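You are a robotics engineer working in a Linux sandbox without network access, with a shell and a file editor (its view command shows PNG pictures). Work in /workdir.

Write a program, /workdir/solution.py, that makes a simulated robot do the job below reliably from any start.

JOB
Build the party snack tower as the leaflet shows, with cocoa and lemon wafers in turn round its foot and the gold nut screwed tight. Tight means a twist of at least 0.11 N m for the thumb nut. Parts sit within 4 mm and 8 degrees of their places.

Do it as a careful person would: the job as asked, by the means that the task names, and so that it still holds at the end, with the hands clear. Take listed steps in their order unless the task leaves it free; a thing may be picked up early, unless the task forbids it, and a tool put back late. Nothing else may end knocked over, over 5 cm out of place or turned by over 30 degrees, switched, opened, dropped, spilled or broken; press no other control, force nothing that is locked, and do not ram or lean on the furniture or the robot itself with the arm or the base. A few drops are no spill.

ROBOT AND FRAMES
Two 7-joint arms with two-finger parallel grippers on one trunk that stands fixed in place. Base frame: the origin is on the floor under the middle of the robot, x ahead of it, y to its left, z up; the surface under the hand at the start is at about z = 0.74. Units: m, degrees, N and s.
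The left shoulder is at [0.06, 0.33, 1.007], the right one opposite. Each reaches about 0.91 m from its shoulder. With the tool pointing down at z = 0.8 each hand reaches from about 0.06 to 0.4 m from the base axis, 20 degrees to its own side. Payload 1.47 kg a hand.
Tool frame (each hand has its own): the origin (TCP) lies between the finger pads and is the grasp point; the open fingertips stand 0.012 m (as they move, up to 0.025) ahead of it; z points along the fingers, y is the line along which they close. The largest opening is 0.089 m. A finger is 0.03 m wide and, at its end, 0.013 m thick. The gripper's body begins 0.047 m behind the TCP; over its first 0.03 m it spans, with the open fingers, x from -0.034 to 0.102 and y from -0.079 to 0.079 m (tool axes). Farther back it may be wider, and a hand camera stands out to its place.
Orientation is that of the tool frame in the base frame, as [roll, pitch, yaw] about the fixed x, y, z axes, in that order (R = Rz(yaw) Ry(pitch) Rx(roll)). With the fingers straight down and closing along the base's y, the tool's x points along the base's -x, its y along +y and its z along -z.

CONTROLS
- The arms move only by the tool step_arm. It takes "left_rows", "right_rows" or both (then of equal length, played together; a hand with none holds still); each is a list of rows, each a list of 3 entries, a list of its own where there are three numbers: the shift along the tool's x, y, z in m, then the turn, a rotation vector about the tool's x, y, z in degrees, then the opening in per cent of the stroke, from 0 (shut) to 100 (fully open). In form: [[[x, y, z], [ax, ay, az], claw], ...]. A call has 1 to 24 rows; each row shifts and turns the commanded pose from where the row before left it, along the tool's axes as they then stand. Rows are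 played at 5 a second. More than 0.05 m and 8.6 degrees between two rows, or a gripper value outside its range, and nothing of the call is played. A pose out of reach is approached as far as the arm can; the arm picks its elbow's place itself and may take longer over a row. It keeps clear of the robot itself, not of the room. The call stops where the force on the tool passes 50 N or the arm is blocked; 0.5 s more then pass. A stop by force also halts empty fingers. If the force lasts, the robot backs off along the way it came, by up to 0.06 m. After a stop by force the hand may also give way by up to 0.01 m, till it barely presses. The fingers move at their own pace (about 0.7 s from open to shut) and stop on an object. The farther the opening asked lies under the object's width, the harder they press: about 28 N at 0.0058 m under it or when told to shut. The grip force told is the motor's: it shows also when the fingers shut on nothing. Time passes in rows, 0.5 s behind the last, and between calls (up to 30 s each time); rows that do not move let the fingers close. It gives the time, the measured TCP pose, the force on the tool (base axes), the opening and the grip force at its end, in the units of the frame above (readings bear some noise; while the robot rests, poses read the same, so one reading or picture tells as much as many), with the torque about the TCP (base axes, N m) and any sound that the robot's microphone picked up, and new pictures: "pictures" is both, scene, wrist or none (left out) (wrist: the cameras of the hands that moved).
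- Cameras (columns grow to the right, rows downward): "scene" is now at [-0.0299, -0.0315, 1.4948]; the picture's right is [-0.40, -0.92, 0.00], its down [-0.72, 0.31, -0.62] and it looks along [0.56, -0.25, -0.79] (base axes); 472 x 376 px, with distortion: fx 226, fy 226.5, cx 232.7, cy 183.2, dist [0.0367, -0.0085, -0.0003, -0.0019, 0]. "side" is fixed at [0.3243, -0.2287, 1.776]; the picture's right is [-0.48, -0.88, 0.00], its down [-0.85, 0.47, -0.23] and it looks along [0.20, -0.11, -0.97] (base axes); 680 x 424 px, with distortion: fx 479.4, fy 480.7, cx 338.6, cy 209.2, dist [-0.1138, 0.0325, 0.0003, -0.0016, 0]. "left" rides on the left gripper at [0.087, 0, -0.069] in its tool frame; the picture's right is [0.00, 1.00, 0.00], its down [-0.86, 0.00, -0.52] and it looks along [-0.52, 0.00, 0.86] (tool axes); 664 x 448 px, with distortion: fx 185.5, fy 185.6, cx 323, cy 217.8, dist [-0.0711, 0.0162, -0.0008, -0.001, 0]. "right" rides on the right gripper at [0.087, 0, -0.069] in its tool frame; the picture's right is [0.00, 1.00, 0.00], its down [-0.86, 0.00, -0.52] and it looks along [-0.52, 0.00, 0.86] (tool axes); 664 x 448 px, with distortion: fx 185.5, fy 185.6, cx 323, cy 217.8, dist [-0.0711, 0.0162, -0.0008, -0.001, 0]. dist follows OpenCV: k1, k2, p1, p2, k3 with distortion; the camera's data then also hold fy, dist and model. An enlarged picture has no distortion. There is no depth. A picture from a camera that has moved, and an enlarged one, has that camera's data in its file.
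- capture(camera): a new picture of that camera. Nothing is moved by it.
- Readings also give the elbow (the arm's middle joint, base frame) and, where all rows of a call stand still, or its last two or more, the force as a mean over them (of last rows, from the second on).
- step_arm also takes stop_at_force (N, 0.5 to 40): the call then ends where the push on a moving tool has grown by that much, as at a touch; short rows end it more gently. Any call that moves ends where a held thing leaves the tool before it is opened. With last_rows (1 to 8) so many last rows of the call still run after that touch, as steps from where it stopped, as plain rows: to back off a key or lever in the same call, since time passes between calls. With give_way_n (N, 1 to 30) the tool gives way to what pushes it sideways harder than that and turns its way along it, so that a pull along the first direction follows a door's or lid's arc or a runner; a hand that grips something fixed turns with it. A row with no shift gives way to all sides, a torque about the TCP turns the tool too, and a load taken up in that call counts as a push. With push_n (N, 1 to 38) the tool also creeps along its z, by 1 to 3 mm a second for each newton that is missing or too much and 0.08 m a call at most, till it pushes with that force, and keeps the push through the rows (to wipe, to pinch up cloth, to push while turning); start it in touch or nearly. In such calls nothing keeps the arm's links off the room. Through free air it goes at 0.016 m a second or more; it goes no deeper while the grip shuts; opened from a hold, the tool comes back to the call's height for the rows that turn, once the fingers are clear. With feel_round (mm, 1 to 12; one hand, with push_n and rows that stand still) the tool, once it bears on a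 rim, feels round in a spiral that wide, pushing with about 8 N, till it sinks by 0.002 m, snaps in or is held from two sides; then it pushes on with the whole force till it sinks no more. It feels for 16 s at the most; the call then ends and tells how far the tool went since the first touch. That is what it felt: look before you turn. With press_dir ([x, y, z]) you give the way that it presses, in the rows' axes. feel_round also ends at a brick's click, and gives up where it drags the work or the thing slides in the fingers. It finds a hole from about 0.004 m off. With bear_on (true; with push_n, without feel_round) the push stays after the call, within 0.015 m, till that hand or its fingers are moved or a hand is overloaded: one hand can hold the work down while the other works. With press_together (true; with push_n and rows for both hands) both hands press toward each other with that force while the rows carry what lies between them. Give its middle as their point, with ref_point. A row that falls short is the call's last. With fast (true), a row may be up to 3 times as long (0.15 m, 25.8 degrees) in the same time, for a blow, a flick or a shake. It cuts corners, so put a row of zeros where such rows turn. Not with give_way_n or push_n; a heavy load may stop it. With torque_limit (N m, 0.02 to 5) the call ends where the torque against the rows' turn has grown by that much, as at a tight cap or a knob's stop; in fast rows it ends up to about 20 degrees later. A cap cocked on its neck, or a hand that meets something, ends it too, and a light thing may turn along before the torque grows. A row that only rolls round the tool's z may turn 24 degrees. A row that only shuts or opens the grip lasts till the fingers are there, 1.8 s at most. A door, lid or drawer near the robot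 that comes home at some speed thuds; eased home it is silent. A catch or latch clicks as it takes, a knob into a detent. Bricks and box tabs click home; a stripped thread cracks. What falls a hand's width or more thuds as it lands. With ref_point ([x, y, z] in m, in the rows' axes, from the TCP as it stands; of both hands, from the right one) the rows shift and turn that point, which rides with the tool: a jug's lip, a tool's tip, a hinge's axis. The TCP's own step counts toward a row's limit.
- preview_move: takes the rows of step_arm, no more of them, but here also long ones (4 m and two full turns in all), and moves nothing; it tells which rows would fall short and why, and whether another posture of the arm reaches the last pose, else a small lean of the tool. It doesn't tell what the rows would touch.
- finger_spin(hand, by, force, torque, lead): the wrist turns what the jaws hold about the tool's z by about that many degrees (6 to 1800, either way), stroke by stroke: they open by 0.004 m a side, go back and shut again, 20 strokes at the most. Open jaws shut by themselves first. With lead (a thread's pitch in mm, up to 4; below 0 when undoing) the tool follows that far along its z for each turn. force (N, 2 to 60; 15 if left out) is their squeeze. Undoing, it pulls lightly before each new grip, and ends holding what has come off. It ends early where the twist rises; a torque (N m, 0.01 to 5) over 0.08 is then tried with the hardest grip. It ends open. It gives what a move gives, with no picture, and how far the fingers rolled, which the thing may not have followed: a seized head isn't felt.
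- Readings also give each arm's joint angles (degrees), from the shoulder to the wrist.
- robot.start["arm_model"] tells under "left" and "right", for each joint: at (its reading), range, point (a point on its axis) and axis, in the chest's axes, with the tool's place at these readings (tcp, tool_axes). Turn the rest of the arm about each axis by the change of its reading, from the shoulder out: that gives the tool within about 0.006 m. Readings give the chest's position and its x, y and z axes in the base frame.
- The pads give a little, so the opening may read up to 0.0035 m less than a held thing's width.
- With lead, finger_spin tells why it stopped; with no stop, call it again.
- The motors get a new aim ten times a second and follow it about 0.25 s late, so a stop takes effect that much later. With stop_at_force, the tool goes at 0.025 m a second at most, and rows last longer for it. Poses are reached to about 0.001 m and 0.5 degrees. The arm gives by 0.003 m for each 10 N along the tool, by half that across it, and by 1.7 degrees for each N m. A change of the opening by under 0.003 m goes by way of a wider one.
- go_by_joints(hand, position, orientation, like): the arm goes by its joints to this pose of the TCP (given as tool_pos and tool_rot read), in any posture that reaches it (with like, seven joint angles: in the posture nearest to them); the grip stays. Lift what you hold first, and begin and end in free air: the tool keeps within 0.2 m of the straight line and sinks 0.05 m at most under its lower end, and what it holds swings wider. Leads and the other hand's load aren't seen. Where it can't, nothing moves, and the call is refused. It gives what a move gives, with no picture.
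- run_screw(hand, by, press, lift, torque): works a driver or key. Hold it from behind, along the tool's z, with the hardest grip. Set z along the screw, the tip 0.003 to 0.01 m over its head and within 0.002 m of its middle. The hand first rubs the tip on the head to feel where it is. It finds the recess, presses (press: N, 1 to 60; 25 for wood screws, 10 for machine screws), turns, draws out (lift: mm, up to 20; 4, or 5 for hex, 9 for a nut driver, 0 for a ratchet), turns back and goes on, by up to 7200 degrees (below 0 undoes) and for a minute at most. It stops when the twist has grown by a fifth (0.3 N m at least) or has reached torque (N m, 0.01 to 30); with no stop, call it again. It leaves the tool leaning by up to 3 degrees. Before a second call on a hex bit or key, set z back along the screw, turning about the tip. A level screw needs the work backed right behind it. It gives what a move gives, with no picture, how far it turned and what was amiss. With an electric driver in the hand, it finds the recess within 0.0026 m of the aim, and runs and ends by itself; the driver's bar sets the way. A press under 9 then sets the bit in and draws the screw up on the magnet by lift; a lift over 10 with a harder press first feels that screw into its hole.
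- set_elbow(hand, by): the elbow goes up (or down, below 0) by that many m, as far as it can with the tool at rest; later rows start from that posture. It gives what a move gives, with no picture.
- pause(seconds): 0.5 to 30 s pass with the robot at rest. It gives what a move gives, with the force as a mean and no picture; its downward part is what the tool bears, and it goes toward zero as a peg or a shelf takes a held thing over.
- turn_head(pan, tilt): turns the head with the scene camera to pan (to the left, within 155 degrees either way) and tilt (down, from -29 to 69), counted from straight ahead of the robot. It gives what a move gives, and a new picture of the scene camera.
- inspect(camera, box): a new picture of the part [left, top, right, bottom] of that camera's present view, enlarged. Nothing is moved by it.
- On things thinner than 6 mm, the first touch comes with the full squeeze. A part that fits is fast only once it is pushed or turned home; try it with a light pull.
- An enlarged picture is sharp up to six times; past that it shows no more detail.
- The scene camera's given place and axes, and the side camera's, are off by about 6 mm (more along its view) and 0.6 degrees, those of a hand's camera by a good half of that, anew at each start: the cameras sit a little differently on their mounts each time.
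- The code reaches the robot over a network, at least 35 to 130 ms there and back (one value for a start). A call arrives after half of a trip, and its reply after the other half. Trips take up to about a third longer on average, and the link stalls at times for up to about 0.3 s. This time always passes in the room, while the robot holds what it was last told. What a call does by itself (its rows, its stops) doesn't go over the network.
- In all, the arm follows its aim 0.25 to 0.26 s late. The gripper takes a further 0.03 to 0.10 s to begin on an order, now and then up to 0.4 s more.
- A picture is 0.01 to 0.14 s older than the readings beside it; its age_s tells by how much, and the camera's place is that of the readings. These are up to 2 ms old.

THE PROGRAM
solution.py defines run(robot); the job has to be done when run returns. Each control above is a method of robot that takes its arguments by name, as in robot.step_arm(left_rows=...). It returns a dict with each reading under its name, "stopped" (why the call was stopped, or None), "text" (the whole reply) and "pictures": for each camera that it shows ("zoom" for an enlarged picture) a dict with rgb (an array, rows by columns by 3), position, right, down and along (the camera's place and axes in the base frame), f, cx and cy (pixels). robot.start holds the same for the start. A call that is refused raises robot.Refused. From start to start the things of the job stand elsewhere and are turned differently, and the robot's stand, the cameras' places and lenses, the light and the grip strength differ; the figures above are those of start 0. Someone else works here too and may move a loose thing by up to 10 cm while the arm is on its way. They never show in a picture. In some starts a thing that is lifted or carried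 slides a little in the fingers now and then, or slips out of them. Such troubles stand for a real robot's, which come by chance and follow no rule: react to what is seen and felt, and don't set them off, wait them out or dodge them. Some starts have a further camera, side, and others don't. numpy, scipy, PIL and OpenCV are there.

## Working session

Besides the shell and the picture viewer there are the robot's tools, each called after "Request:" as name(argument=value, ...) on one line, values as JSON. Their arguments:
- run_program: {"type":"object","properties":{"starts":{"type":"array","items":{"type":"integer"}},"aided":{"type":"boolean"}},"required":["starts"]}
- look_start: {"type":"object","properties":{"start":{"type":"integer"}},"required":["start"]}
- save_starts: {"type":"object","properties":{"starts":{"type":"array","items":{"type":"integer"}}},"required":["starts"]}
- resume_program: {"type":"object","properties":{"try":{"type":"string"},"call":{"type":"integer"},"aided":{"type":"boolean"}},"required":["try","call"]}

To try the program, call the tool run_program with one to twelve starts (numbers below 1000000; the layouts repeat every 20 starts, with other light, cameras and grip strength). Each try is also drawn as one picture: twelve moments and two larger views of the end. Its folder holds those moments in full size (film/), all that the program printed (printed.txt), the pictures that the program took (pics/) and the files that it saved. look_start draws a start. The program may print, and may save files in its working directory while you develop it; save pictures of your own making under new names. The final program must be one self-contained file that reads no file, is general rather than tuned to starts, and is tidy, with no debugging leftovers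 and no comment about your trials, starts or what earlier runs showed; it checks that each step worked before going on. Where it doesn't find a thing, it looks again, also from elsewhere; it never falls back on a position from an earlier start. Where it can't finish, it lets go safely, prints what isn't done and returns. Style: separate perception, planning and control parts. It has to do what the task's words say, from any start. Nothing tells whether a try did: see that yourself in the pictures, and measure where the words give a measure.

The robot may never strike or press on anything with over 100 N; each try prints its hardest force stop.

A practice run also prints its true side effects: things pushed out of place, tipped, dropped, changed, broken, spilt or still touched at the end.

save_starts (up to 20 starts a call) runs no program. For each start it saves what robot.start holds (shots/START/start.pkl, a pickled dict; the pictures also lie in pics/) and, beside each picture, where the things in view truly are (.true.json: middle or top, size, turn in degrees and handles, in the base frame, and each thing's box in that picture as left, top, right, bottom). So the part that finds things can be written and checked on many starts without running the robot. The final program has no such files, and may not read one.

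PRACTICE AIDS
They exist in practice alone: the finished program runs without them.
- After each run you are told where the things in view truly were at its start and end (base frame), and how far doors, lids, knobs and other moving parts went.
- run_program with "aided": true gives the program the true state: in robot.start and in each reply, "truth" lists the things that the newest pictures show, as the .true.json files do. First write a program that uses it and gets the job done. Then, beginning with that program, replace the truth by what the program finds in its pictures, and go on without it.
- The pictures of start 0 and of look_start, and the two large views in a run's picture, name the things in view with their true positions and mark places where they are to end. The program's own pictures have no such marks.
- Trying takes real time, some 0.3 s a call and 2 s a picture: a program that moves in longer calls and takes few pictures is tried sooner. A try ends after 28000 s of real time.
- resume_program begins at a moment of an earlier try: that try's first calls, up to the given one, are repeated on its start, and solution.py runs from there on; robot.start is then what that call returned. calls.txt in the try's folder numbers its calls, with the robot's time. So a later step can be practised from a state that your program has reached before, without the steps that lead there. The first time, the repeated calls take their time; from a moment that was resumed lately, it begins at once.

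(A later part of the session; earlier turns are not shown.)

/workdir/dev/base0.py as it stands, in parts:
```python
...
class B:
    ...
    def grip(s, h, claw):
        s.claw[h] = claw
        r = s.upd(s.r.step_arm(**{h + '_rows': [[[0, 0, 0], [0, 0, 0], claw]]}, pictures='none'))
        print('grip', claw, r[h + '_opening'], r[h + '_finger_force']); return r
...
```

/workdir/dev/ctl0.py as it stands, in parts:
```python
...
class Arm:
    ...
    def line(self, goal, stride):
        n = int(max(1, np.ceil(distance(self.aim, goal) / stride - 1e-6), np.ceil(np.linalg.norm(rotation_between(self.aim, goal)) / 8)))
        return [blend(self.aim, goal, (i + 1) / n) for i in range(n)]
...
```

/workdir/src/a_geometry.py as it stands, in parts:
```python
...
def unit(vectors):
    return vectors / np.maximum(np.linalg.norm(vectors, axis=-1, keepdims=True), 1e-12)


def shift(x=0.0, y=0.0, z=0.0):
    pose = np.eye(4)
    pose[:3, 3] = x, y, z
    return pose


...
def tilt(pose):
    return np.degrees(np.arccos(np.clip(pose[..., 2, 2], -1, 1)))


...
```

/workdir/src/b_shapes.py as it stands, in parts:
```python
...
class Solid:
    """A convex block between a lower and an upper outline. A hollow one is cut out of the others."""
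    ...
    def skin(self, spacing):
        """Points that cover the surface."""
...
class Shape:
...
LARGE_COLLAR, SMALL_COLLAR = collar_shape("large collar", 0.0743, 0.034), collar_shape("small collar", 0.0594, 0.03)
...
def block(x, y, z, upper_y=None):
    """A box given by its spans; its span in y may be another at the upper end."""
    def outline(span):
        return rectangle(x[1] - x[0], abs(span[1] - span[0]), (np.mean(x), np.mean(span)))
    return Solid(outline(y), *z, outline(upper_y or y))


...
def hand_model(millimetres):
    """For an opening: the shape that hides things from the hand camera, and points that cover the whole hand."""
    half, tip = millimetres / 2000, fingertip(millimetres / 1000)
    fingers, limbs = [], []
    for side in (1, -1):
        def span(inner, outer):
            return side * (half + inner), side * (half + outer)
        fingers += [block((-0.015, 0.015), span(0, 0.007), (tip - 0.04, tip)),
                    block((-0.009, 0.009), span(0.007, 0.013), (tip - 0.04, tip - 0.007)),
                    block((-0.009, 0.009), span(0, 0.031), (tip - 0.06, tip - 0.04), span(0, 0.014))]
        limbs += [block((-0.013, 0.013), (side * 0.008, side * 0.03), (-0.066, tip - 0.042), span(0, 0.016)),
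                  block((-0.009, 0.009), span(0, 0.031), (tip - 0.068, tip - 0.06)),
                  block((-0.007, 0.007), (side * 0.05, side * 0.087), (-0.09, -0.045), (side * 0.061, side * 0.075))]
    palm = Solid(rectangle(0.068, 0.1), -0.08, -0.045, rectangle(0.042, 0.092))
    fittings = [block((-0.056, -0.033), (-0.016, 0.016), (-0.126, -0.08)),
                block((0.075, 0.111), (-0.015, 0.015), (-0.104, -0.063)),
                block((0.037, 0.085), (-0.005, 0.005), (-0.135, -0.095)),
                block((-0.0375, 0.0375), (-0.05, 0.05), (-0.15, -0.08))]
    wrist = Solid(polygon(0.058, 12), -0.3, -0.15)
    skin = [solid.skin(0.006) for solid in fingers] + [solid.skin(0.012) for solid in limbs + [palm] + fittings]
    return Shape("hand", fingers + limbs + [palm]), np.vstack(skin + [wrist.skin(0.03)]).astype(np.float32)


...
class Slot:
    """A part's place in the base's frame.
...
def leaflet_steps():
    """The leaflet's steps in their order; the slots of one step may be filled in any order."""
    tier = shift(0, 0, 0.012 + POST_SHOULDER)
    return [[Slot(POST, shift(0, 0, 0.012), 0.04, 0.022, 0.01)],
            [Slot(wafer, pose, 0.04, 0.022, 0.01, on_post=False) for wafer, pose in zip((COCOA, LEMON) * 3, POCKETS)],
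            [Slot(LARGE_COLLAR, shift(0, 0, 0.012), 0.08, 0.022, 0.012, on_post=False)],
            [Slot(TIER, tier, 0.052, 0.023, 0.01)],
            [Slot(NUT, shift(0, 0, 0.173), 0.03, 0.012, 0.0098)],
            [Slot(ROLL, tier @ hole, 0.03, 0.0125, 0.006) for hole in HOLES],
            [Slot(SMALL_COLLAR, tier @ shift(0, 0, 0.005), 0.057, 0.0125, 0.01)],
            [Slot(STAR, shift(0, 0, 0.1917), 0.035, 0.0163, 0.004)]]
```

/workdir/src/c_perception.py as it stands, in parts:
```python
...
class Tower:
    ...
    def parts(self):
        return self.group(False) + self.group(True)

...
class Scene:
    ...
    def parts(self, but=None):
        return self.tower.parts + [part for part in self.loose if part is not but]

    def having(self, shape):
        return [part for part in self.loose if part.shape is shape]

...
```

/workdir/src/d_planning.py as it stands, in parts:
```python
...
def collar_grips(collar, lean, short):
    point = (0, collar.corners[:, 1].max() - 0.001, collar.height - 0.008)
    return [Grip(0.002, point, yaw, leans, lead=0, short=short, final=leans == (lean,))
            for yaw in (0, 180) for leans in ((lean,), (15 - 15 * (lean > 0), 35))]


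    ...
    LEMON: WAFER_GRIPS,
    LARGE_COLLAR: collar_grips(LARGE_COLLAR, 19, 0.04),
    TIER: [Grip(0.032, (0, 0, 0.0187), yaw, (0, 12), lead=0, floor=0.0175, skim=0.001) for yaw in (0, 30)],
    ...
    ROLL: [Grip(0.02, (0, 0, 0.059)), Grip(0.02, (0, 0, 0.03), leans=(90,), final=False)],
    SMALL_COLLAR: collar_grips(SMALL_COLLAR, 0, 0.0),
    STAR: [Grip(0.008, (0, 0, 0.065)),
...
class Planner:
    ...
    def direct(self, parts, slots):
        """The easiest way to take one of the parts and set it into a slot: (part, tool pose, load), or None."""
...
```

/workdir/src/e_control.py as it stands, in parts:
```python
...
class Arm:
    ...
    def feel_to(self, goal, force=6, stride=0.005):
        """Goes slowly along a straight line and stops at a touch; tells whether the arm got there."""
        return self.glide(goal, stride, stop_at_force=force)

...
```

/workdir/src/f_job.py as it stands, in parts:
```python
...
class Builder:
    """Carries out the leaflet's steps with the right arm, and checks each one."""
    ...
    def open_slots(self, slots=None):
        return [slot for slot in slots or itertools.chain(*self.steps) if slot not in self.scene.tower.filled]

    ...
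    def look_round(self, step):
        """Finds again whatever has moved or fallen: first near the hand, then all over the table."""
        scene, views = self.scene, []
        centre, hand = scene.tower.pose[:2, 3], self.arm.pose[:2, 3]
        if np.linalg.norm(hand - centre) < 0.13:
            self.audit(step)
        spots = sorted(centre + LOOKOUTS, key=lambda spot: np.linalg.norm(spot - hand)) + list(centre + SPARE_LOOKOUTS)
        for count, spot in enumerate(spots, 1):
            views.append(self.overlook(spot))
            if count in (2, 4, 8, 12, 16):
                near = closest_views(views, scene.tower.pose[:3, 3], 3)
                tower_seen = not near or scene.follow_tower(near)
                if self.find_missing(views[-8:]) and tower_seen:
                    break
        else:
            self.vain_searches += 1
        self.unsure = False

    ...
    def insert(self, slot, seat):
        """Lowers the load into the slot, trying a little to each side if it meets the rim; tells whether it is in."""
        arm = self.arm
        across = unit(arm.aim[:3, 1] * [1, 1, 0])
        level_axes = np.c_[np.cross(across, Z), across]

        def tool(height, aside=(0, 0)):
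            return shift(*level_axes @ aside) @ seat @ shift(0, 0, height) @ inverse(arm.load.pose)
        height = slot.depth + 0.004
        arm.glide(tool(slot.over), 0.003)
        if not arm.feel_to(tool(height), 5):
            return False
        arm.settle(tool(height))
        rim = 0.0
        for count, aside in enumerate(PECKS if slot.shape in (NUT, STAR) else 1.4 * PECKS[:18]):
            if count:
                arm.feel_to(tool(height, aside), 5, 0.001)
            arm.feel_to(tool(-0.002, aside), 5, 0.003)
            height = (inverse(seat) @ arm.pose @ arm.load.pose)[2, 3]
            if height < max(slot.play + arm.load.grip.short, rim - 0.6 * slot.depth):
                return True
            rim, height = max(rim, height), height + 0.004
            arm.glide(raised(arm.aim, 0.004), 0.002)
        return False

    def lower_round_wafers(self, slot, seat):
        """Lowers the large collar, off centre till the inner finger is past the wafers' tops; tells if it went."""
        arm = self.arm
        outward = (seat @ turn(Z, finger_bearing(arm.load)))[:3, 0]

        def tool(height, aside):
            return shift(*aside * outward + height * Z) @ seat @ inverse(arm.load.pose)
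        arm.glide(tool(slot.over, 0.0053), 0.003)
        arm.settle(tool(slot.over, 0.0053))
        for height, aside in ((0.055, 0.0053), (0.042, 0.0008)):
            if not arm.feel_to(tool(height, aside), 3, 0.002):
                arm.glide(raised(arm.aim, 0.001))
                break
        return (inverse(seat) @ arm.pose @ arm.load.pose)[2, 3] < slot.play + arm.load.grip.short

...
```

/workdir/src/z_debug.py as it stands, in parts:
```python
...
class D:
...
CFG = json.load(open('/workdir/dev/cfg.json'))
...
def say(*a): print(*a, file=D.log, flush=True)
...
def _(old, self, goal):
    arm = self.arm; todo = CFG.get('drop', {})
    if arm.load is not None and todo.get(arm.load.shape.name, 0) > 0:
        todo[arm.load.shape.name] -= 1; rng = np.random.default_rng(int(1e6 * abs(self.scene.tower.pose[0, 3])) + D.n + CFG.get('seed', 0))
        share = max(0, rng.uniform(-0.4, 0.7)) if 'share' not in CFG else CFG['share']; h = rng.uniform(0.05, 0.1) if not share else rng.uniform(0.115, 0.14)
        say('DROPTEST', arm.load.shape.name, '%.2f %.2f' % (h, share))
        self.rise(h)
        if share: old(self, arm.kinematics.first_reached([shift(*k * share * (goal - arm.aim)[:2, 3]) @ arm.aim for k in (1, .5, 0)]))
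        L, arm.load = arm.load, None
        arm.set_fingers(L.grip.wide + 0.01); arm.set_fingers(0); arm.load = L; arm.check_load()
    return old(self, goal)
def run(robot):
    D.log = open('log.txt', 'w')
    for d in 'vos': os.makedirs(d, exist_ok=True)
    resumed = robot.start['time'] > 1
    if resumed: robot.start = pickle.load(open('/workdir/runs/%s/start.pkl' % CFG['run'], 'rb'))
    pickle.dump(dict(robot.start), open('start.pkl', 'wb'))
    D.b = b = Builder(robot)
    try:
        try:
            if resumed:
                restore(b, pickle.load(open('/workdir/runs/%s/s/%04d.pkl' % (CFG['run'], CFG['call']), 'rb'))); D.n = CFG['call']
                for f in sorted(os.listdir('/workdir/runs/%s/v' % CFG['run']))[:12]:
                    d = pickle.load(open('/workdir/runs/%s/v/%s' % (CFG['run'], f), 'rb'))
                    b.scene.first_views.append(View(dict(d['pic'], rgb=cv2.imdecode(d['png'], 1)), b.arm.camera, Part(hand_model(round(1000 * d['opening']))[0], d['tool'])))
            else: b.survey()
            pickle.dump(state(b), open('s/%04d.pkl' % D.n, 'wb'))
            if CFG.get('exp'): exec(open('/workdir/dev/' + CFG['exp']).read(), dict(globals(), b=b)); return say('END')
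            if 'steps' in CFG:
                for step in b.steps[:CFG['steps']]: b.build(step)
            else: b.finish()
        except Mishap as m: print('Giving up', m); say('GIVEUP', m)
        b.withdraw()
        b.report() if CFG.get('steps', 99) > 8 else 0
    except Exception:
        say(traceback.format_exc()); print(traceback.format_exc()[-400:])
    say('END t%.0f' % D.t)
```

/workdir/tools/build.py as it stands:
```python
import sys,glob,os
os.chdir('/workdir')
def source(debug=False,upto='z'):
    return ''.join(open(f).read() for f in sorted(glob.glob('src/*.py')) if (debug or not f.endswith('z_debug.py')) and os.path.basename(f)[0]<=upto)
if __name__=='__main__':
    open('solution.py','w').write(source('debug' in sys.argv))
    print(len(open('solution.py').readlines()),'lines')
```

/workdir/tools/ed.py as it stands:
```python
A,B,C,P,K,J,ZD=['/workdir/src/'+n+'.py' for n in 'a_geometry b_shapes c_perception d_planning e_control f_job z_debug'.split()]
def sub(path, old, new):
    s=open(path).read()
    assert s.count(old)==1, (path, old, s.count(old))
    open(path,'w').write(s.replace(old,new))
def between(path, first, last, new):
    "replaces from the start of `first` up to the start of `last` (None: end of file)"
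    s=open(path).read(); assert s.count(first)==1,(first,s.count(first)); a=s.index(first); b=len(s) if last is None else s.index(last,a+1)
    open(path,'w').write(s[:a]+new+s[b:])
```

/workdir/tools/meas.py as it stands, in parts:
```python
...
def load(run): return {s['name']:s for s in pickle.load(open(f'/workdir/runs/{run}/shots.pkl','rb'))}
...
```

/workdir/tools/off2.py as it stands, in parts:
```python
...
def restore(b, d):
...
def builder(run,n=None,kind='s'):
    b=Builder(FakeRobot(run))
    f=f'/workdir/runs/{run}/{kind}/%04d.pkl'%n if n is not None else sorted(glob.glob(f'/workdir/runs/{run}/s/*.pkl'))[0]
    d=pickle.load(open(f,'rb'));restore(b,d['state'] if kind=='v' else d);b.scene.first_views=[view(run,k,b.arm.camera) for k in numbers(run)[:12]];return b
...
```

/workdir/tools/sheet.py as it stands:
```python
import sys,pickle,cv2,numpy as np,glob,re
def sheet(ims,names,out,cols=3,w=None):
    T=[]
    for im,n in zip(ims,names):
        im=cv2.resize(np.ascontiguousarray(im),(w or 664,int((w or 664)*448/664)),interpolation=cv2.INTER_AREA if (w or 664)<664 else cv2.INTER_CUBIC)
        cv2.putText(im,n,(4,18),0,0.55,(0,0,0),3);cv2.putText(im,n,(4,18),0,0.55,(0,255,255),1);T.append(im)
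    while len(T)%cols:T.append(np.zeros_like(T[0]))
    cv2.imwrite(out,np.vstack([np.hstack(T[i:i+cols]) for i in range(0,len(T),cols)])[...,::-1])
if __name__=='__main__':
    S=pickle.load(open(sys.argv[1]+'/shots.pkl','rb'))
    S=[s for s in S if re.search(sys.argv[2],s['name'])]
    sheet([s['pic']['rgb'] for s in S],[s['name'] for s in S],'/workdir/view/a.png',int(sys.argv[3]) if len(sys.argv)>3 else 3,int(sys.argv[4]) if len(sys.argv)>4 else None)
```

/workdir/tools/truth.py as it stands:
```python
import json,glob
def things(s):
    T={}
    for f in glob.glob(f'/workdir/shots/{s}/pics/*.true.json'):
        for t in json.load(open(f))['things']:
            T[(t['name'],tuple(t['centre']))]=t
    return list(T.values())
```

```bash
cd /workdir; grep -A22 'INSERT large collar' runs/0[12]*/log.txt | grep 'INSERT large\|EXAM large' | sed 's/runs.//; s/.log.txt//' | cut -c1-110; echo; grep -h 'INSERT small collar' runs/02[3-8]*/log.txt
```

```text
017_start0:INSERT large collar True calls 6 [0.2 -1.0 32.7]
017_start0-EXAM large collar False [-1.3 -1.3 10.4] tilt 8.5
017_start0-EXAM large collar not seen
017_start15:INSERT large collar False calls 2 [3.5 0.5 61.8]
017_start15:INSERT large collar True calls 7 [0.5 0.4 33.8]
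017_start15-EXAM large collar False [-0.9 1.5 10.0] tilt 7.9
017_start15-EXAM large collar not seen
017_start6:INSERT large collar True calls 6 [-0.7 0.5 33.1]
017_start6-EXAM large collar False [-0.9 -1.0 9.3] tilt 7.0
017_start6-EXAM large collar not seen
017_start9:INSERT large collar False calls 2 [0.8 -3.3 61.0]
017_start9:INSERT large collar False calls 2 [1.5 -3.4 60.7]
017_start9:INSERT large collar False calls 2 [1.8 -2.2 61.8]
017_start9:INSERT large collar True calls 7 [0.4 -0.4 34.8]
017_start9-EXAM large collar False [-1.8 -1.0 12.0] tilt 9.5
017_start9-EXAM large collar not seen
018_start0:INSERT large collar False calls 4 [1.1 -1.7 62.0]
018_start0:INSERT large collar True calls 5 [1.5 -1.9 42.6]
018_start0-EXAM large collar True [-0.1 0.0 -0.0] tilt 0.0
018_start15:INSERT large collar False calls 4 [1.2 -1.7 63.7]
018_start15:INSERT large collar True calls 5 [1.6 -0.9 41.9]
018_start15-EXAM large collar True [-0.3 0.5 0.4] tilt 0.2
018_start9:INSERT large collar False calls 4 [1.7 -2.2 62.6]
018_start9:INSERT large collar False calls 4 [1.4 -2.6 62.5]
018_start9:INSERT large collar False calls 4 [1.3 -1.6 61.9]
018_start9:INSERT large collar True calls 5 [-0.5 -1.0 41.1]
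018_start9-EXAM large collar True [-0.1 0.1 0.6] tilt 0.3
022_start11:INSERT large collar True calls 4 [1.0 -0.6 41.6]
022_start11-EXAM large collar True [-0.7 0.9 -0.0] tilt 0.2
022_start12:INSERT large collar True calls 6 [-0.0 0.7 42.4]
022_start12-EXAM large collar True [-0.2 -0.2 0.3] tilt 0.2
022_start26:INSERT large collar True calls 4 [0.7 1.3 43.2]
022_start26-EXAM large collar True [-0.2 0.1 0.1] tilt 0.2
022_start29:INSERT large collar True calls 4 [0.8 1.3 42.7]
022_start29-EXAM large collar True [-0.1 0.0 -0.2] tilt 0.1
023_start21:INSERT large collar True calls 7 [0.4 -2.2 42.2]
023_start21-EXAM large collar True [0.2 -0.2 0.0] tilt 0.3
025_start28:INSERT large collar True calls 6 [0.5 -0.2 40.8]
025_start28-EXAM large collar True [-0.2 0.1 -0.1] tilt 0.1
025_start33:INSERT large collar True calls 4 [-0.4 1.3 42.7]
025_start33-EXAM large collar True [-0.1 -0.1 -0.1] tilt 0.2
025_start34:INSERT large collar True calls 4 [-0.7 -1.6 42.3]
025_start34-EXAM large collar True [-0.2 -0.1 -0.0] tilt 0.2
026_start30:INSERT large collar True calls 4 [1.4 -0.8 43.0]
026_start30-EXAM large collar True [-0.0 -0.1 0.4] tilt 0.3
026_start36:INSERT large collar False calls 4 [2.7 -4.5 60.0]
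026_start36:INSERT large collar True calls 6 [-0.1 -0.6 41.9]
026_start36-EXAM large collar True [-0.1 -0.0 -0.1] tilt 0.1
026_start37:INSERT large collar True calls 4 [-1.8 -0.1 42.4]
026_start37-EXAM large collar True [0.1 -0.1 0.3] tilt 0.5
026_start38:INSERT large collar True calls 4 [0.6 -0.8 41.4]
026_start38-EXAM large collar True [-0.0 -0.0 -0.2] tilt 0.1
028_start39:INSERT large collar True calls 4 [0.1 -1.4 41.8]
028_start39-EXAM large collar True [-0.4 -0.1 -0.1] tilt 0.1
028_start42:INSERT large collar True calls 7 [-0.1 -0.4 41.8]
028_start42-EXAM large collar True [-1.0 0.7 0.2] tilt 0.8
028_start43:INSERT large collar True calls 4 [-1.3 -0.7 42.8]
028_start43-EXAM large collar True [0.1 -0.1 -0.1] tilt 0.0
028_start44:INSERT large collar False calls 4 [-1.0 -4.9 60.3]
028_start44:INSERT large collar True calls 4 [0.5 -2.1 41.9]
028_start44-EXAM large collar True [-0.6 1.1 0.6] tilt 0.3
028_start45:INSERT large collar False calls 6 [-1.0 5.5 59.0]
028_start45:INSERT large collar True calls 4 [0.4 2.4 42.6]
028_start45-EXAM large collar True [-0.1 -0.1 -0.1] tilt 0.1
028_start47:INSERT large collar True calls 6 [1.0 -0.5 41.1]
028_start47-EXAM large collar True [-0.1 -0.1 0.3] tilt 0.2

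INSERT small collar True calls 7 [-0.6 -0.3 -1.4]
INSERT small collar True calls 7 [0.0 0.4 -1.5]
INSERT small collar True calls 4 [0.2 0.2 -1.5]
INSERT small collar True calls 4 [1.0 0.8 -1.3]
INSERT small collar True calls 6 [0.2 1.0 -1.4]
INSERT small collar True calls 7 [0.4 0.1 -0.9]
INSERT small collar True calls 4 [-0.1 0.0 -0.8]
INSERT small collar True calls 4 [-0.0 0.0 -1.3]
INSERT small collar True calls 4 [-0.8 1.0 -1.0]
INSERT small collar True calls 7 [-1.5 0.3 -0.5]
INSERT small collar True calls 7 [1.1 0.6 -1.1]
INSERT small collar True calls 4 [-0.3 1.5 -1.3]
INSERT small collar True calls 6 [0.6 -0.3 -1.3]
INSERT small collar True calls 4 [0.2 -0.3 -0.8]
```

```bash
cd /workdir/tools; cp -r ../src ../src_028; cat > /tmp/e.py <<'EOF'
from ed import *
sub(P,"collar.height - 0.008)","collar.height - 0.014)")
sub(P,"collar_grips(LARGE_COLLAR, 19, 0.04)","collar_grips(LARGE_COLLAR, 19, 0.046)")
sub(P,"collar_grips(SMALL_COLLAR, 0, 0.0)","collar_grips(SMALL_COLLAR, 0, 0.006)")
sub(B,"tier @ shift(0, 0, 0.005), 0.057, 0.0125, 0.01)","tier @ shift(0, 0, 0.005), 0.063, 0.0125, 0.004)")
sub(B,"Slot(LARGE_COLLAR, shift(0, 0, 0.012), 0.08,","Slot(LARGE_COLLAR, shift(0, 0, 0.012), 0.086,")
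sub(B,"""    fingers, limbs = [], []
""","""    fingers, limbs, knuckles = [], [], []
""")
sub(B,"""    palm = Solid(""","""        knuckles += [block((-0.009, 0.009), span(0.02, 0.036), (tip - 0.068, tip - 0.045))]
    palm = Solid(""")
sub(B,"""    skin = [solid.skin(0.006) for solid in fingers] + [solid.skin(0.012) for solid in limbs + [palm] + fittings]
""","""    skin = [solid.skin(0.006) for solid in fingers]
    skin += [solid.skin(0.012) for solid in limbs + knuckles + [palm] + fittings]
""")
sub(J,"""        arm = self.arm
        across = unit(""","""        arm, short = self.arm, self.arm.load.grip.short
        across = unit(""")
sub(J,"arm.feel_to(tool(-0.002, aside), 5, 0.003)","arm.feel_to(tool(short - 0.002, aside), 5, 0.003)")
sub(J,"if height < max(slot.play + arm.load.grip.short, rim","if height < max(slot.play + short, rim")
sub(J,"""        arm = self.arm
        outward = ""","""        arm, short = self.arm, self.arm.load.grip.short
        outward = """)
sub(J,"for height, aside in ((0.055, 0.0053), (0.042, 0.0008)):","for height, aside in ((short + 0.015, 0.0053), (short + 0.002, 0.0008)):")
sub(J,"[2, 3] < slot.play + arm.load.grip.short","[2, 3] < slot.play + short")
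sub(J,"            self.vain_searches += 1\n","            self.vain_searches += not any(scene.having(slot.shape) for slot in self.open_slots(step))\n")
sub(ZD,"""        share = max(0, rng.uniform(-0.4, 0.7)) if""","""        share = max(0, rng.uniform(-0.3, 1.0)) if""")
sub(ZD,"""[shift(*k * share * (goal - arm.aim)[:2, 3]) @ arm.aim for k in (1, .5, 0)]""","""[shift(*k * share * (goal - arm.aim)[:2, 3], k * share * max(0, (goal - arm.aim)[2, 3])) @ arm.aim for k in (1, .5, 0)]""")
sub(ZD,"""    D.b = b = Builder(robot)
""","""    D.b = b = Builder(robot)
    if 'pool' in CFG:
        rng = np.random.default_rng(int(np.sum(robot.start['pictures']['right']['rgb'][::7, ::7].astype(int))))
        CFG['drop'] = {str(n): 1 for n in rng.choice(CFG['pool'], CFG['count'], replace=False)}; say('DROPS', CFG['drop']); print('DROPS', list(CFG['drop']))
""")
EOF
python3 /tmp/e.py 2>&1 || PYTHONPATH=. python3 /tmp/e.py; cd ..; grep -n 'collar_grips\|knuckles' src/*.py
```

```text
Traceback (most recent call last):
  File "/tmp/e.py", line 1, in <module>
    from ed import *
ModuleNotFoundError: No module named 'ed'
src/b_shapes.py:203:    fingers, limbs, knuckles = [], [], []
src/b_shapes.py:213:        knuckles += [block((-0.009, 0.009), span(0.02, 0.036), (tip - 0.068, tip - 0.045))]
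src/b_shapes.py:221:    skin += [solid.skin(0.012) for solid in limbs + knuckles + [palm] + fittings]
src/d_planning.py:117:def collar_grips(collar, lean, short):
src/d_planning.py:132:    LARGE_COLLAR: collar_grips(LARGE_COLLAR, 19, 0.046),
src/d_planning.py:137:    SMALL_COLLAR: collar_grips(SMALL_COLLAR, 0, 0.006),
```

```bash
cd /workdir; export OMP_NUM_THREADS=1; cat > tools/t54.py <<'EOF'
exec(open('/workdir/tools/off2.py').read())
for run in sys.argv[1:]:
    b=builder(run); line=[]
    for f in sorted(glob.glob(f'/workdir/runs/{run}/s/*.pkl')):
        d=pickle.load(open(f,'rb'))
        if d['load'] or d['unsure']: continue
        restore(b,d)
        step=next((s for s in b.steps if b.open_slots(s)),None)
        if step is None: continue
        slots=b.open_slots(step); parts=[p for p in b.scene.loose if any(p.shape is s.shape for s in slots)]
        if not parts: continue
        c=b.planner.direct(parts,slots)
        line.append('%s:%s'%(parts[0].shape.name[:3], 'NONE' if c is None else '%d'%(180-tilt(c[1]))))
    print(run,' '.join(line),flush=True)
EOF
(python3 tools/t54.py 028_start39 028_start42 028_start43 026_start30 & python3 tools/t54.py 028_start44 028_start45 028_start47 026_start37; wait)
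```

```text
028_start44 pos:0 lem:15 lem:15 lem:0 lem:0 lem:0 coc:0 lar:18 lar:8 upp:0 nut:0 min:0 min:0 min:0 min:0 min:0 min:29 sma:0 sta:0
028_start39 pos:0 lem:15 lem:15 lem:15 coc:0 coc:0 coc:0 lar:18 upp:0 nut:0 min:0 min:0 min:0 min:0 min:0 min:0 sma:0 sta:0
028_start45 pos:0 lem:15 lem:15 lem:0 lem:0 lem:0 lem:0 lar:18 upp:0 nut:0 min:0 min:0 min:0 min:0 min:0 min:15 sma:0 sta:0
028_start42 pos:0 lem:15 lem:15 lem:0 lem:0 coc:0 coc:0 coc:0 coc:0 lar:18 upp:0 nut:0 nut:0 min:0 min:0 min:0 min:0 min:0 min:0 sma:0 sta:0
028_start47 pos:0 lem:15 lem:15 lem:0 lem:0 lem:0 coc:0 lar:18 upp:0 nut:0 min:0 min:0 min:0 min:0 min:0 min:0 sma:0 sta:0
028_start43 pos:0 lem:14 lem:15 lem:0 lem:0 lem:0 lem:0 lar:18 lar:25 upp:0 nut:0 min:0 min:0 min:0 min:0 min:0 min:29 min:33 sma:0 sta:0
026_start37 pos:0 lem:15 lem:15 lem:0 lem:0 lem:0 coc:0 lar:18 upp:0 nut:0 min:0 min:0 min:0 min:0 min:15 min:15 min:33 sma:0 sta:0 sta:0
026_start30 pos:0 lem:14 lem:15 lem:15 coc:0 coc:0 coc:0 lar:18 lar:18 upp:0 nut:0 nut:0 min:0 min:0 min:0 min:0 min:0 min:0 min:30 sma:0 sta:0 sta:0
```

```bash
cd /workdir; echo '{"pool": ["post","cocoa wafer","lemon wafer","upper tier","nut","mint roll","small collar","star"], "count": 3}' > dev/cfg.json; python3 tools/build.py debug
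```

```text
2039 lines
```

Request:
run_program(starts=[48,49,50,51,52,53])

```text
start 48: the program ran to its end; ended at 2320 s after 842 calls; force stops 0; side effects: none; picture: runs/029_start48/film.png
truly, at the start (base frame, m): tower base middle [0.358, -0.186, 0.757], turned -174.0 degrees; six-sided post middle [0.59, -0.435, 0.831], turned -90.0 degrees; cocoa wafer middle [0.334, -0.328, 0.786], turned 88.0 degrees; lemon wafer middle [0.404, -0.378, 0.786], turned 116.0 degrees; cocoa wafer middle [0.367, -0.455, 0.786], turned -135.0 degrees; lemon wafer middle [0.451, -0.612, 0.786], turned -118.0 degrees; cocoa wafer middle [0.46, -0.332, 0.786], turned 149.0 degrees; lemon wafer middle [0.539, -0.498, 0.786], turned 28.0 degrees; upper tier middle [0.586, -0.315, 0.753], turned -92.0 degrees; mint roll middle [0.642, -0.191, 0.775], turned -8.0 degrees; mint roll middle [0.441, -0.548, 0.775], turned 51.0 degrees; mint roll middle [0.311, -0.423, 0.775], turned 39.0 degrees; mint roll middle [0.484, -0.236, 0.775], turned -100.0 degrees; mint roll middle [0.45, -0.45, 0.775], turned -127.0 degrees; mint roll middle [0.56, -0.219, 0.775], turned -57.0 degrees; large gold collar middle [0.354, 0.007, 0.757], turned -88.0 degrees
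truly, at the end (base frame, m): tower base middle [0.356, -0.186, 0.757], turned -174.0 degrees; six-sided post middle [0.356, -0.186, 0.838], turned 66.0 degrees; cocoa wafer middle [0.312, -0.218, 0.798], turned 126.0 degrees; lemon wafer middle [0.362, -0.239, 0.798], turned -173.0 degrees; cocoa wafer middle [0.349, -0.131, 0.798], turned 6.0 degrees; lemon wafer middle [0.4, -0.154, 0.798], turned -54.0 degrees; cocoa wafer middle [0.406, -0.207, 0.798], turned 66.0 degrees; lemon wafer middle [0.306, -0.164, 0.798], turned 67.0 degrees; upper tier middle [0.356, -0.186, 0.9], turned 66.0 degrees; mint roll middle [0.394, -0.203, 0.927], turned -106.0 degrees; mint roll middle [0.361, -0.227, 0.927], turned 90.0 degrees; mint roll middle [0.352, -0.144, 0.927], turned -131.0 degrees; mint roll middle [0.323, -0.21, 0.927], turned -170.0 degrees; mint roll middle [0.318, -0.169, 0.927], turned 178.0 degrees; mint roll middle [0.39, -0.16, 0.927], turned 114.0 degrees; large gold collar middle [0.356, -0.185, 0.769], turned -24.0 degrees
DROPS ['small collar', 'lemon wafer', 'star']
Mishap: the lemon wafer has slipped out of the fingers.
Mishap: things have been moved.
Mishap: the arm stopped on its way: stopped (right hand): the held thing left the tool; the commanded pose is now the measured one.
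Mishap: the small collar has slipped out of the fingers.
Mishap: the star has slipped out of the fingers.
Mishap: no star is to be found.
Mishap: no star is to be found.
Mishap: no star is to be found.
Giving up the step with the star does not come off
Not done: 1 x star not in place.

start 49: the program ran to its end; ended at 1362 s after 703 calls; force stops 0; side effects: none; picture: runs/029_start49/film.png
truly, at the start (base frame, m): tower base middle [0.357, -0.133, 0.757], turned -94.0 degrees; six-sided post middle [0.54, -0.385, 0.831], turned -90.0 degrees; cocoa wafer middle [0.428, -0.342, 0.786], turned -176.0 degrees; lemon wafer middle [0.263, -0.537, 0.786], turned 106.0 degrees; cocoa wafer middle [0.432, -0.484, 0.786], turned -134.0 degrees; lemon wafer middle [0.282, -0.438, 0.786], turned -6.0 degrees; cocoa wafer middle [0.347, -0.279, 0.786], turned 122.0 degrees; lemon wafer middle [0.264, -0.366, 0.786], turned -51.0 degrees; upper tier middle [0.528, -0.22, 0.753], turned -89.0 degrees; mint roll middle [0.287, -0.292, 0.775], turned -157.0 degrees; mint roll middle [0.425, -0.287, 0.775], turned 68.0 degrees; mint roll middle [0.51, -0.528, 0.775], turned -133.0 degrees; mint roll middle [0.603, -0.435, 0.775], turned 37.0 degrees; mint roll middle [0.328, -0.395, 0.775], turned -163.0 degrees; mint roll middle [0.462, -0.393, 0.775], turned 23.0 degrees; large gold collar middle [0.344, 0.075, 0.757], turned -100.0 degrees
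truly, at the end (base frame, m): tower base middle [0.355, -0.133, 0.757], turned -94.0 degrees; six-sided post middle [0.355, -0.133, 0.838], turned 26.0 degrees; cocoa wafer middle [0.33, -0.084, 0.798], turned 26.0 degrees; lemon wafer middle [0.379, -0.181, 0.798], turned 26.0 degrees; cocoa wafer middle [0.409, -0.137, 0.798], turned -94.0 degrees; lemon wafer middle [0.301, -0.13, 0.798], turned -94.0 degrees; cocoa wafer middle [0.325, -0.178, 0.798], turned 146.0 degrees; lemon wafer middle [0.385, -0.088, 0.798], turned -34.0 degrees; upper tier middle [0.355, -0.132, 0.9], turned -34.0 degrees; mint roll middle [0.373, -0.17, 0.927], turned 108.0 degrees; mint roll middle [0.336, -0.095, 0.927], turned 129.0 degrees; mint roll middle [0.312, -0.13, 0.927], turned 13.0 degrees; mint roll middle [0.331, -0.168, 0.927], turned 78.0 degrees; mint roll middle [0.378, -0.098, 0.927], turned 149.0 degrees; mint roll middle [0.396, -0.135, 0.927], turned 143.0 degrees; large gold collar middle [0.355, -0.133, 0.769], turned -169.0 degrees
DROPS ['lemon wafer', 'mint roll', 'cocoa wafer']
Mishap: the post does not go in.
Mishap: the cocoa wafer has slipped out of the fingers.
Mishap: the lemon wafer has slipped out of the fingers.
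Mishap: the mint roll has slipped out of the fingers.
The tower is built and its nut is tight.

start 50: the program ran to its end; ended at 1513 s after 727 calls; force stops 0; side effects: none; picture: runs/029_start50/film.png
truly, at the start (base frame, m): tower base middle [0.465, -0.148, 0.757], turned -95.0 degrees; six-sided post middle [0.64, -0.385, 0.831], turned -90.0 degrees; cocoa wafer middle [0.41, -0.513, 0.786], turned -51.0 degrees; lemon wafer middle [0.465, -0.563, 0.786], turned -1.0 degrees; cocoa wafer middle [0.479, -0.304, 0.786], turned -117.0 degrees; lemon wafer middle [0.479, -0.372, 0.786], turned -2.0 degrees; cocoa wafer middle [0.367, -0.407, 0.786], turned 2.0 degrees; lemon wafer middle [0.576, -0.48, 0.786], turned -33.0 degrees; upper tier middle [0.635, -0.255, 0.753], turned -90.0 degrees; mint roll middle [0.38, -0.349, 0.775], turned 31.0 degrees; mint roll middle [0.429, -0.444, 0.775], turned -178.0 degrees; mint roll middle [0.428, -0.277, 0.775], turned 125.0 degrees; mint roll middle [0.659, -0.148, 0.775], turned 131.0 degrees; mint roll middle [0.606, -0.154, 0.775], turned -27.0 degrees; mint roll middle [0.674, -0.551, 0.775], turned -75.0 degrees; large gold collar middle [0.416, 0.043, 0.757], turned 180.0 degrees
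truly, at the end (base frame, m): tower base middle [0.463, -0.149, 0.757], turned -94.0 degrees; six-sided post middle [0.463, -0.148, 0.838], turned 26.0 degrees; cocoa wafer middle [0.432, -0.193, 0.798], turned 146.0 degrees; lemon wafer middle [0.493, -0.103, 0.798], turned -34.0 degrees; cocoa wafer middle [0.439, -0.1, 0.798], turned -154.0 degrees; lemon wafer middle [0.486, -0.197, 0.798], turned -154.0 degrees; cocoa wafer middle [0.517, -0.153, 0.798], turned 86.0 degrees; lemon wafer middle [0.408, -0.145, 0.798], turned -94.0 degrees; upper tier middle [0.463, -0.149, 0.9], turned -155.0 degrees; mint roll middle [0.445, -0.111, 0.927], turned -62.0 degrees; mint roll middle [0.486, -0.114, 0.927], turned -131.0 degrees; mint roll middle [0.421, -0.146, 0.927], turned 74.0 degrees; mint roll middle [0.504, -0.151, 0.927], turned -83.0 degrees; mint roll middle [0.439, -0.183, 0.927], turned -107.0 degrees; mint roll middle [0.481, -0.186, 0.927], turned 26.0 degrees; large gold collar middle [0.463, -0.148, 0.769], turned 112.0 degrees
DROPS ['star', 'mint roll', 'lemon wafer']
Mishap: the lemon wafer has slipped out of the fingers.
Mishap: the mint roll has slipped out of the fingers.
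Mishap: the star has slipped out of the fingers.
The tower is built and its nut is tight.

start 51: the program ran to its end; ended at 1380 s after 661 calls; force stops 0; side effects: none; picture: runs/029_start51/film.png
truly, at the start (base frame, m): tower base middle [0.513, -0.157, 0.757], turned -90.0 degrees; six-sided post middle [0.69, -0.385, 0.831], turned -90.0 degrees; cocoa wafer middle [0.478, -0.487, 0.786], turned -68.0 degrees; lemon wafer middle [0.529, -0.28, 0.786], turned -4.0 degrees; cocoa wafer middle [0.593, -0.381, 0.786], turned 9.0 degrees; lemon wafer middle [0.494, -0.326, 0.786], turned 149.0 degrees; cocoa wafer middle [0.421, -0.344, 0.786], turned -136.0 degrees; lemon wafer middle [0.487, -0.39, 0.786], turned 172.0 degrees; upper tier middle [0.678, -0.25, 0.753], turned 90.0 degrees; mint roll middle [0.622, -0.447, 0.775], turned 133.0 degrees; mint roll middle [0.41, -0.529, 0.775], turned -73.0 degrees; mint roll middle [0.65, -0.587, 0.775], turned -100.0 degrees; mint roll middle [0.723, -0.508, 0.775], turned 148.0 degrees; mint roll middle [0.586, -0.54, 0.775], turned 21.0 degrees; mint roll middle [0.539, -0.49, 0.775], turned 149.0 degrees; large gold collar middle [0.466, 0.058, 0.757], turned -92.0 degrees
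truly, at the end (base frame, m): tower base middle [0.512, -0.157, 0.757], turned -90.0 degrees; six-sided post middle [0.512, -0.157, 0.838], turned -30.0 degrees; cocoa wafer middle [0.457, -0.157, 0.798], turned -90.0 degrees; lemon wafer middle [0.566, -0.156, 0.798], turned 90.0 degrees; cocoa wafer middle [0.539, -0.204, 0.798], turned -150.0 degrees; lemon wafer middle [0.484, -0.111, 0.798], turned -150.0 degrees; cocoa wafer middle [0.539, -0.111, 0.798], turned 151.0 degrees; lemon wafer middle [0.485, -0.203, 0.798], turned 150.0 degrees; upper tier middle [0.512, -0.157, 0.9], turned -90.0 degrees; mint roll middle [0.553, -0.157, 0.927], turned 1.0 degrees; mint roll middle [0.49, -0.192, 0.927], turned -156.0 degrees; mint roll middle [0.469, -0.156, 0.927], turned 51.0 degrees; mint roll middle [0.491, -0.12, 0.927], turned -46.0 degrees; mint roll middle [0.532, -0.192, 0.927], turned 139.0 degrees; mint roll middle [0.532, -0.12, 0.927], turned 122.0 degrees; large gold collar middle [0.511, -0.156, 0.769], turned 173.0 degrees
DROPS ['small collar', 'upper tier', 'mint roll']
Mishap: the upper tier has slipped out of the fingers.
Mishap: the mint roll has slipped out of the fingers.
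Mishap: the small collar has slipped out of the fingers.
The tower is built and its nut is tight.

start 52: the program ran to its end; ended at 1744 s after 774 calls; force stops 0; side effects: none; picture: runs/029_start52/film.png
truly, at the start (base frame, m): tower base middle [0.445, -0.145, 0.757], turned -90.0 degrees; six-sided post middle [0.64, -0.385, 0.831], turned -90.0 degrees; cocoa wafer middle [0.36, -0.415, 0.786], turned -108.0 degrees; lemon wafer middle [0.491, -0.298, 0.786], turned 147.0 degrees; cocoa wafer middle [0.571, -0.54, 0.786], turned -74.0 degrees; lemon wafer middle [0.455, -0.447, 0.786], turned -67.0 degrees; cocoa wafer middle [0.369, -0.495, 0.786], turned 74.0 degrees; lemon wafer middle [0.747, -0.46, 0.786], turned 134.0 degrees; upper tier middle [0.612, -0.288, 0.753], turned -89.0 degrees; mint roll middle [0.531, -0.384, 0.775], turned -78.0 degrees; mint roll middle [0.616, -0.53, 0.775], turned 140.0 degrees; mint roll middle [0.441, -0.262, 0.775], turned -97.0 degrees; mint roll middle [0.419, -0.368, 0.775], turned 148.0 degrees; mint roll middle [0.418, -0.313, 0.775], turned 37.0 degrees; mint roll middle [0.538, -0.429, 0.775], turned -12.0 degrees; large gold collar middle [0.435, 0.056, 0.757], turned -85.0 degrees
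truly, at the end (base frame, m): tower base middle [0.444, -0.144, 0.757], turned -90.0 degrees; six-sided post middle [0.444, -0.144, 0.838], turned -150.0 degrees; cocoa wafer middle [0.472, -0.098, 0.798], turned 150.0 degrees; lemon wafer middle [0.417, -0.097, 0.798], turned 31.0 degrees; cocoa wafer middle [0.471, -0.191, 0.798], turned 30.0 degrees; lemon wafer middle [0.498, -0.145, 0.798], turned -90.0 degrees; cocoa wafer middle [0.39, -0.144, 0.798], turned -90.0 degrees; lemon wafer middle [0.416, -0.191, 0.798], turned 150.0 degrees; upper tier middle [0.444, -0.144, 0.9], turned 150.0 degrees; mint roll middle [0.423, -0.18, 0.927], turned 18.0 degrees; mint roll middle [0.423, -0.108, 0.927], turned -138.0 degrees; mint roll middle [0.466, -0.108, 0.927], turned -96.0 degrees; mint roll middle [0.486, -0.144, 0.927], turned 119.0 degrees; mint roll middle [0.402, -0.143, 0.927], turned -38.0 degrees; mint roll middle [0.465, -0.181, 0.927], turned 23.0 degrees; large gold collar middle [0.444, -0.144, 0.769], turned -56.0 degrees
DROPS ['nut', 'lemon wafer', 'post']
Mishap: the post has slipped out of the fingers.
Mishap: the lemon wafer has slipped out of the fingers.
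Mishap: the nut has slipped out of the fingers.
Mishap: the nut has slipped out of the fingers.
Mishap: the arm stopped on its way: stopped (right hand): the held thing left the tool; the commanded pose is now the measured one.
Mishap: the hand met something on its way to the small collar.
The tower is built and its nut is tight.

start 53: the program ran to its end; ended at 1367 s after 677 calls; force stops 0; side effects: none; picture: runs/029_start53/film.png
truly, at the start (base frame, m): tower base middle [0.33, -0.146, 0.757], turned -87.0 degrees; six-sided post middle [0.54, -0.385, 0.831], turned -90.0 degrees; cocoa wafer middle [0.456, -0.47, 0.786], turned 157.0 degrees; lemon wafer middle [0.634, -0.464, 0.786], turned -67.0 degrees; cocoa wafer middle [0.251, -0.29, 0.786], turned 5.0 degrees; lemon wafer middle [0.388, -0.276, 0.786], turned -82.0 degrees; cocoa wafer middle [0.308, -0.295, 0.786], turned 79.0 degrees; lemon wafer middle [0.301, -0.402, 0.786], turned -96.0 degrees; upper tier middle [0.5, -0.258, 0.753], turned -88.0 degrees; mint roll middle [0.442, -0.383, 0.775], turned -175.0 degrees; mint roll middle [0.585, -0.393, 0.775], turned -37.0 degrees; mint roll middle [0.391, -0.404, 0.775], turned 119.0 degrees; mint roll middle [0.479, -0.563, 0.775], turned 10.0 degrees; mint roll middle [0.344, -0.384, 0.775], turned 94.0 degrees; mint roll middle [0.245, -0.414, 0.775], turned 112.0 degrees; large gold collar middle [0.304, 0.074, 0.757], turned -4.0 degrees
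truly, at the end (base frame, m): tower base middle [0.328, -0.145, 0.757], turned -88.0 degrees; six-sided post middle [0.328, -0.145, 0.838], turned -88.0 degrees; cocoa wafer middle [0.353, -0.096, 0.798], turned -28.0 degrees; lemon wafer middle [0.382, -0.142, 0.798], turned 92.0 degrees; cocoa wafer middle [0.274, -0.147, 0.798], turned -88.0 degrees; lemon wafer middle [0.298, -0.099, 0.798], turned 33.0 degrees; cocoa wafer middle [0.357, -0.191, 0.798], turned 32.0 degrees; lemon wafer middle [0.302, -0.193, 0.798], turned 153.0 degrees; upper tier middle [0.328, -0.145, 0.9], turned -148.0 degrees; mint roll middle [0.369, -0.143, 0.927], turned 172.0 degrees; mint roll middle [0.308, -0.182, 0.927], turned -7.0 degrees; mint roll middle [0.348, -0.108, 0.927], turned -1.0 degrees; mint roll middle [0.305, -0.11, 0.927], turned 109.0 degrees; mint roll middle [0.286, -0.146, 0.927], turned -128.0 degrees; mint roll middle [0.351, -0.18, 0.927], turned 40.0 degrees; large gold collar middle [0.327, -0.144, 0.769], turned -123.0 degrees
DROPS ['cocoa wafer', 'star', 'mint roll']
Mishap: the cocoa wafer has slipped out of the fingers.
Mishap: the cocoa wafer has slipped out of the fingers.
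Mishap: the arm stopped on its way: stopped (right hand): the held thing left the tool; the commanded pose is now the measured one.
Mishap: the mint roll has slipped out of the fingers.
Mishap: the star has slipped out of the fingers.
The tower is built and its nut is tight.
```

```bash
cd /workdir; for s in 48 52 53 49; do echo == $s; grep -n 'DROPTEST\|MISHAP\|FOUND\|LAY\|RAKE\|INSERT.*False\|INSERT.*collar\|EXAM.*collar\|STOCK' runs/029_start$s/log.txt | cut -c1-130 | awk '!(/STOCK missing \[\]/)' | head -32; done
```

```text
== 48
117:DROPTEST lemon wafer 0.12 0.48
122:MISHAP #82 the lemon wafer has slipped out of the fingers
136:FOUND lemon wafer (362.5 -444.1 762.7 y55.9 t3.6)51 2
140:FOUND cocoa wafer 2
141:STOCK missing ['cocoa wafer'] 221s
155:FOUND lemon wafer (367.0 -454.9 739.0 y44.3 t0.0)51 5
159:FOUND cocoa wafer 5
160:STOCK missing ['cocoa wafer'] 248s
172:FOUND cocoa wafer 4
173:STOCK missing ['cocoa wafer'] 125s
191:FOUND cocoa wafer 8
192:STOCK missing ['cocoa wafer'] 123s
210:FOUND cocoa wafer 8
211:STOCK missing ['cocoa wafer'] 118s
229:FOUND cocoa wafer 8
230:STOCK missing ['cocoa wafer'] 112s
239:MISHAP #145 things have been moved
242:MISHAP #146 the arm stopped on its way: stopped (right hand): the held thing left the tool; the commanded pose is now the meas
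255:FOUND lemon wafer (362.1 -404.6 748.6 y-36.4 t90.0)59 2
257:FOUND cocoa wafer (356.8 -462.1 739.0 y52.9 t0.0)63 2
259:FOUND mint roll (310.3 -422.7 739.0 y0.1 t0.0)59 2
535:INSERT large collar True calls 4 [1.2 -0.4 48.8]
542:EXAM large collar True [0.1 0.0 -0.1] tilt 0.1
925:DROPTEST small collar 0.08 0.00
929:MISHAP #612 the small collar has slipped out of the fingers
943:FOUND small collar (533.4 15.1 735.1 y-39.2 t2.9)52 2
956:FOUND small collar (533.6 12.9 739.0 y0.1 t0.0)68 5
988:INSERT small collar True calls 4 [-1.1 0.2 3.0]
995:EXAM small collar True [0.4 -0.3 1.2] tilt 0.6
1008:DROPTEST star 0.13 0.41
1013:MISHAP #665 the star has slipped out of the fingers
1027:FOUND star (510.7 -352.6 763.8 y88.5 t6.9)40 2
== 52
80:DROPTEST post 0.05 0.00
84:MISHAP #57 the post has slipped out of the fingers
97:FOUND mint roll (481.4 -317.6 748.3 y51.3 t90.0)78 (523.3 -509.9 748.3 y169.8 t90.0)72 2
100:FOUND post (584.7 -382.1 750.5 y-78.1 t90.0)83 2
115:LAY (467.0 -604.3 750.5 y0.0 t90.0) 0s
221:DROPTEST lemon wafer 0.07 0.00
225:MISHAP #150 the lemon wafer has slipped out of the fingers
237:FOUND lemon wafer (455.5 -448.7 738.5 y113.1 t0.0)81 2
462:INSERT large collar True calls 4 [-0.2 -0.9 48.2]
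469:EXAM large collar True [-0.1 -0.1 -0.1] tilt 0.3
521:DROPTEST nut 0.13 0.44
527:MISHAP #349 the nut has slipped out of the fingers
553:FOUND mint roll (474.6 -326.2 748.3 y50.5 t90.0)68 2
557:FOUND nut (546.6 -361.7 769.0 y-152.7 t121.6)43 2
572:FOUND nut 5
573:STOCK missing ['nut'] 47s
585:FOUND nut (550.1 -365.0 757.3 y-146.8 t106.8)53 4
600:FOUND nut 7
601:STOCK missing ['nut'] 46s
618:FOUND nut (547.7 -364.5 752.9 y-154.3 t90.0)63 8
621:RAKE nut (545.1 -354.0 791.7 y-105.0 t180.0) [31.8 -31.8 0.0]
627:RAKE nut (545.4 -354.4 791.7 y-105.0 t180.0) [31.8 -31.8 0.0]
645:FOUND mint roll (458.3 -345.2 748.3 y48.9 t90.0)77 2
648:FOUND nut (534.1 -373.3 752.9 y-152.7 t90.0)59 2
663:LAY (448.8 -670.2 752.9 y-150.0 t90.0) 2s
686:LAY (440.0 -655.0 738.5 y90.0 t0.0) 0s
688:MISHAP #445 the nut has slipped out of the fingers
691:MISHAP #446 the arm stopped on its way: stopped (right hand): the held thing left the tool; the commanded pose is now the meas
705:FOUND nut (387.3 -595.0 738.5 y0.6 t0.0)43 2
719:FOUND nut (369.3 -571.9 752.9 y33.6 t90.0)61 5
734:LAY (440.0 -655.0 738.5 y0.0 t0.0) 1s
1070:MISHAP #705 the hand met something on its way to the small collar
== 53
201:DROPTEST cocoa wafer 0.14 0.88
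206:MISHAP #140 the cocoa wafer has slipped out of the fingers
240:FOUND cocoa wafer (405.3 -66.7 739.2 y156.8 t0.0)61 2
374:LAY (305.0 -766.0 739.2 y-150.0 t0.0) 1s
379:MISHAP #249 the cocoa wafer has slipped out of the fingers
382:MISHAP #250 the arm stopped on its way: stopped (right hand): the held thing left the tool; the commanded pose is now the meas
394:FOUND cocoa wafer (304.8 -765.0 739.2 y29.6 t0.0)69 2
466:INSERT large collar True calls 6 [-0.2 -0.5 48.9]
473:EXAM large collar True [-1.2 -0.3 0.1] tilt 1.1
601:DROPTEST mint roll 0.14 0.20
606:MISHAP #410 the mint roll has slipped out of the fingers
618:FOUND mint roll (386.1 -351.1 739.2 y-0.3 t0.0)70 2
901:INSERT small collar True calls 4 [0.6 0.3 3.7]
908:EXAM small collar True [0.3 -0.4 -1.2] tilt 0.1
921:DROPTEST star 0.12 0.41
926:MISHAP #624 the star has slipped out of the fingers
939:FOUND star (489.0 -340.7 743.0 y-54.1 t90.0)65 2
1011:EXAM small collar True [0.8 -0.5 -0.3] tilt 0.4
== 49
95:INSERT post False calls 2 [-0.3 -0.7 29.1]
96:MISHAP #64 the post does not go in
167:DROPTEST cocoa wafer 0.05 0.00
171:MISHAP #106 the cocoa wafer has slipped out of the fingers
183:FOUND cocoa wafer (427.3 -342.2 738.9 y3.1 t0.0)72 2
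236:DROPTEST lemon wafer 0.13 0.22
241:MISHAP #151 the lemon wafer has slipped out of the fingers
254:FOUND lemon wafer (295.1 -554.1 758.5 y97.8 t90.0)65 2
431:LAY (340.4 -709.0 758.5 y0.0 t90.0) 3s
455:LAY (386.0 -709.0 738.9 y0.0 t0.0) 1s
536:INSERT large collar True calls 4 [0.6 1.0 49.1]
543:EXAM large collar True [-0.2 0.0 0.4] tilt 0.2
680:DROPTEST mint roll 0.12 0.83
686:MISHAP #467 the mint roll has slipped out of the fingers
721:FOUND mint roll (461.1 -119.1 748.7 y53.4 t90.0)76 2
987:INSERT small collar True calls 7 [-0.1 1.1 3.5]
994:EXAM small collar True [0.5 -0.1 -1.1] tilt 0.1
1058:EXAM small collar True [0.1 0.1 -0.2] tilt 0.3
```

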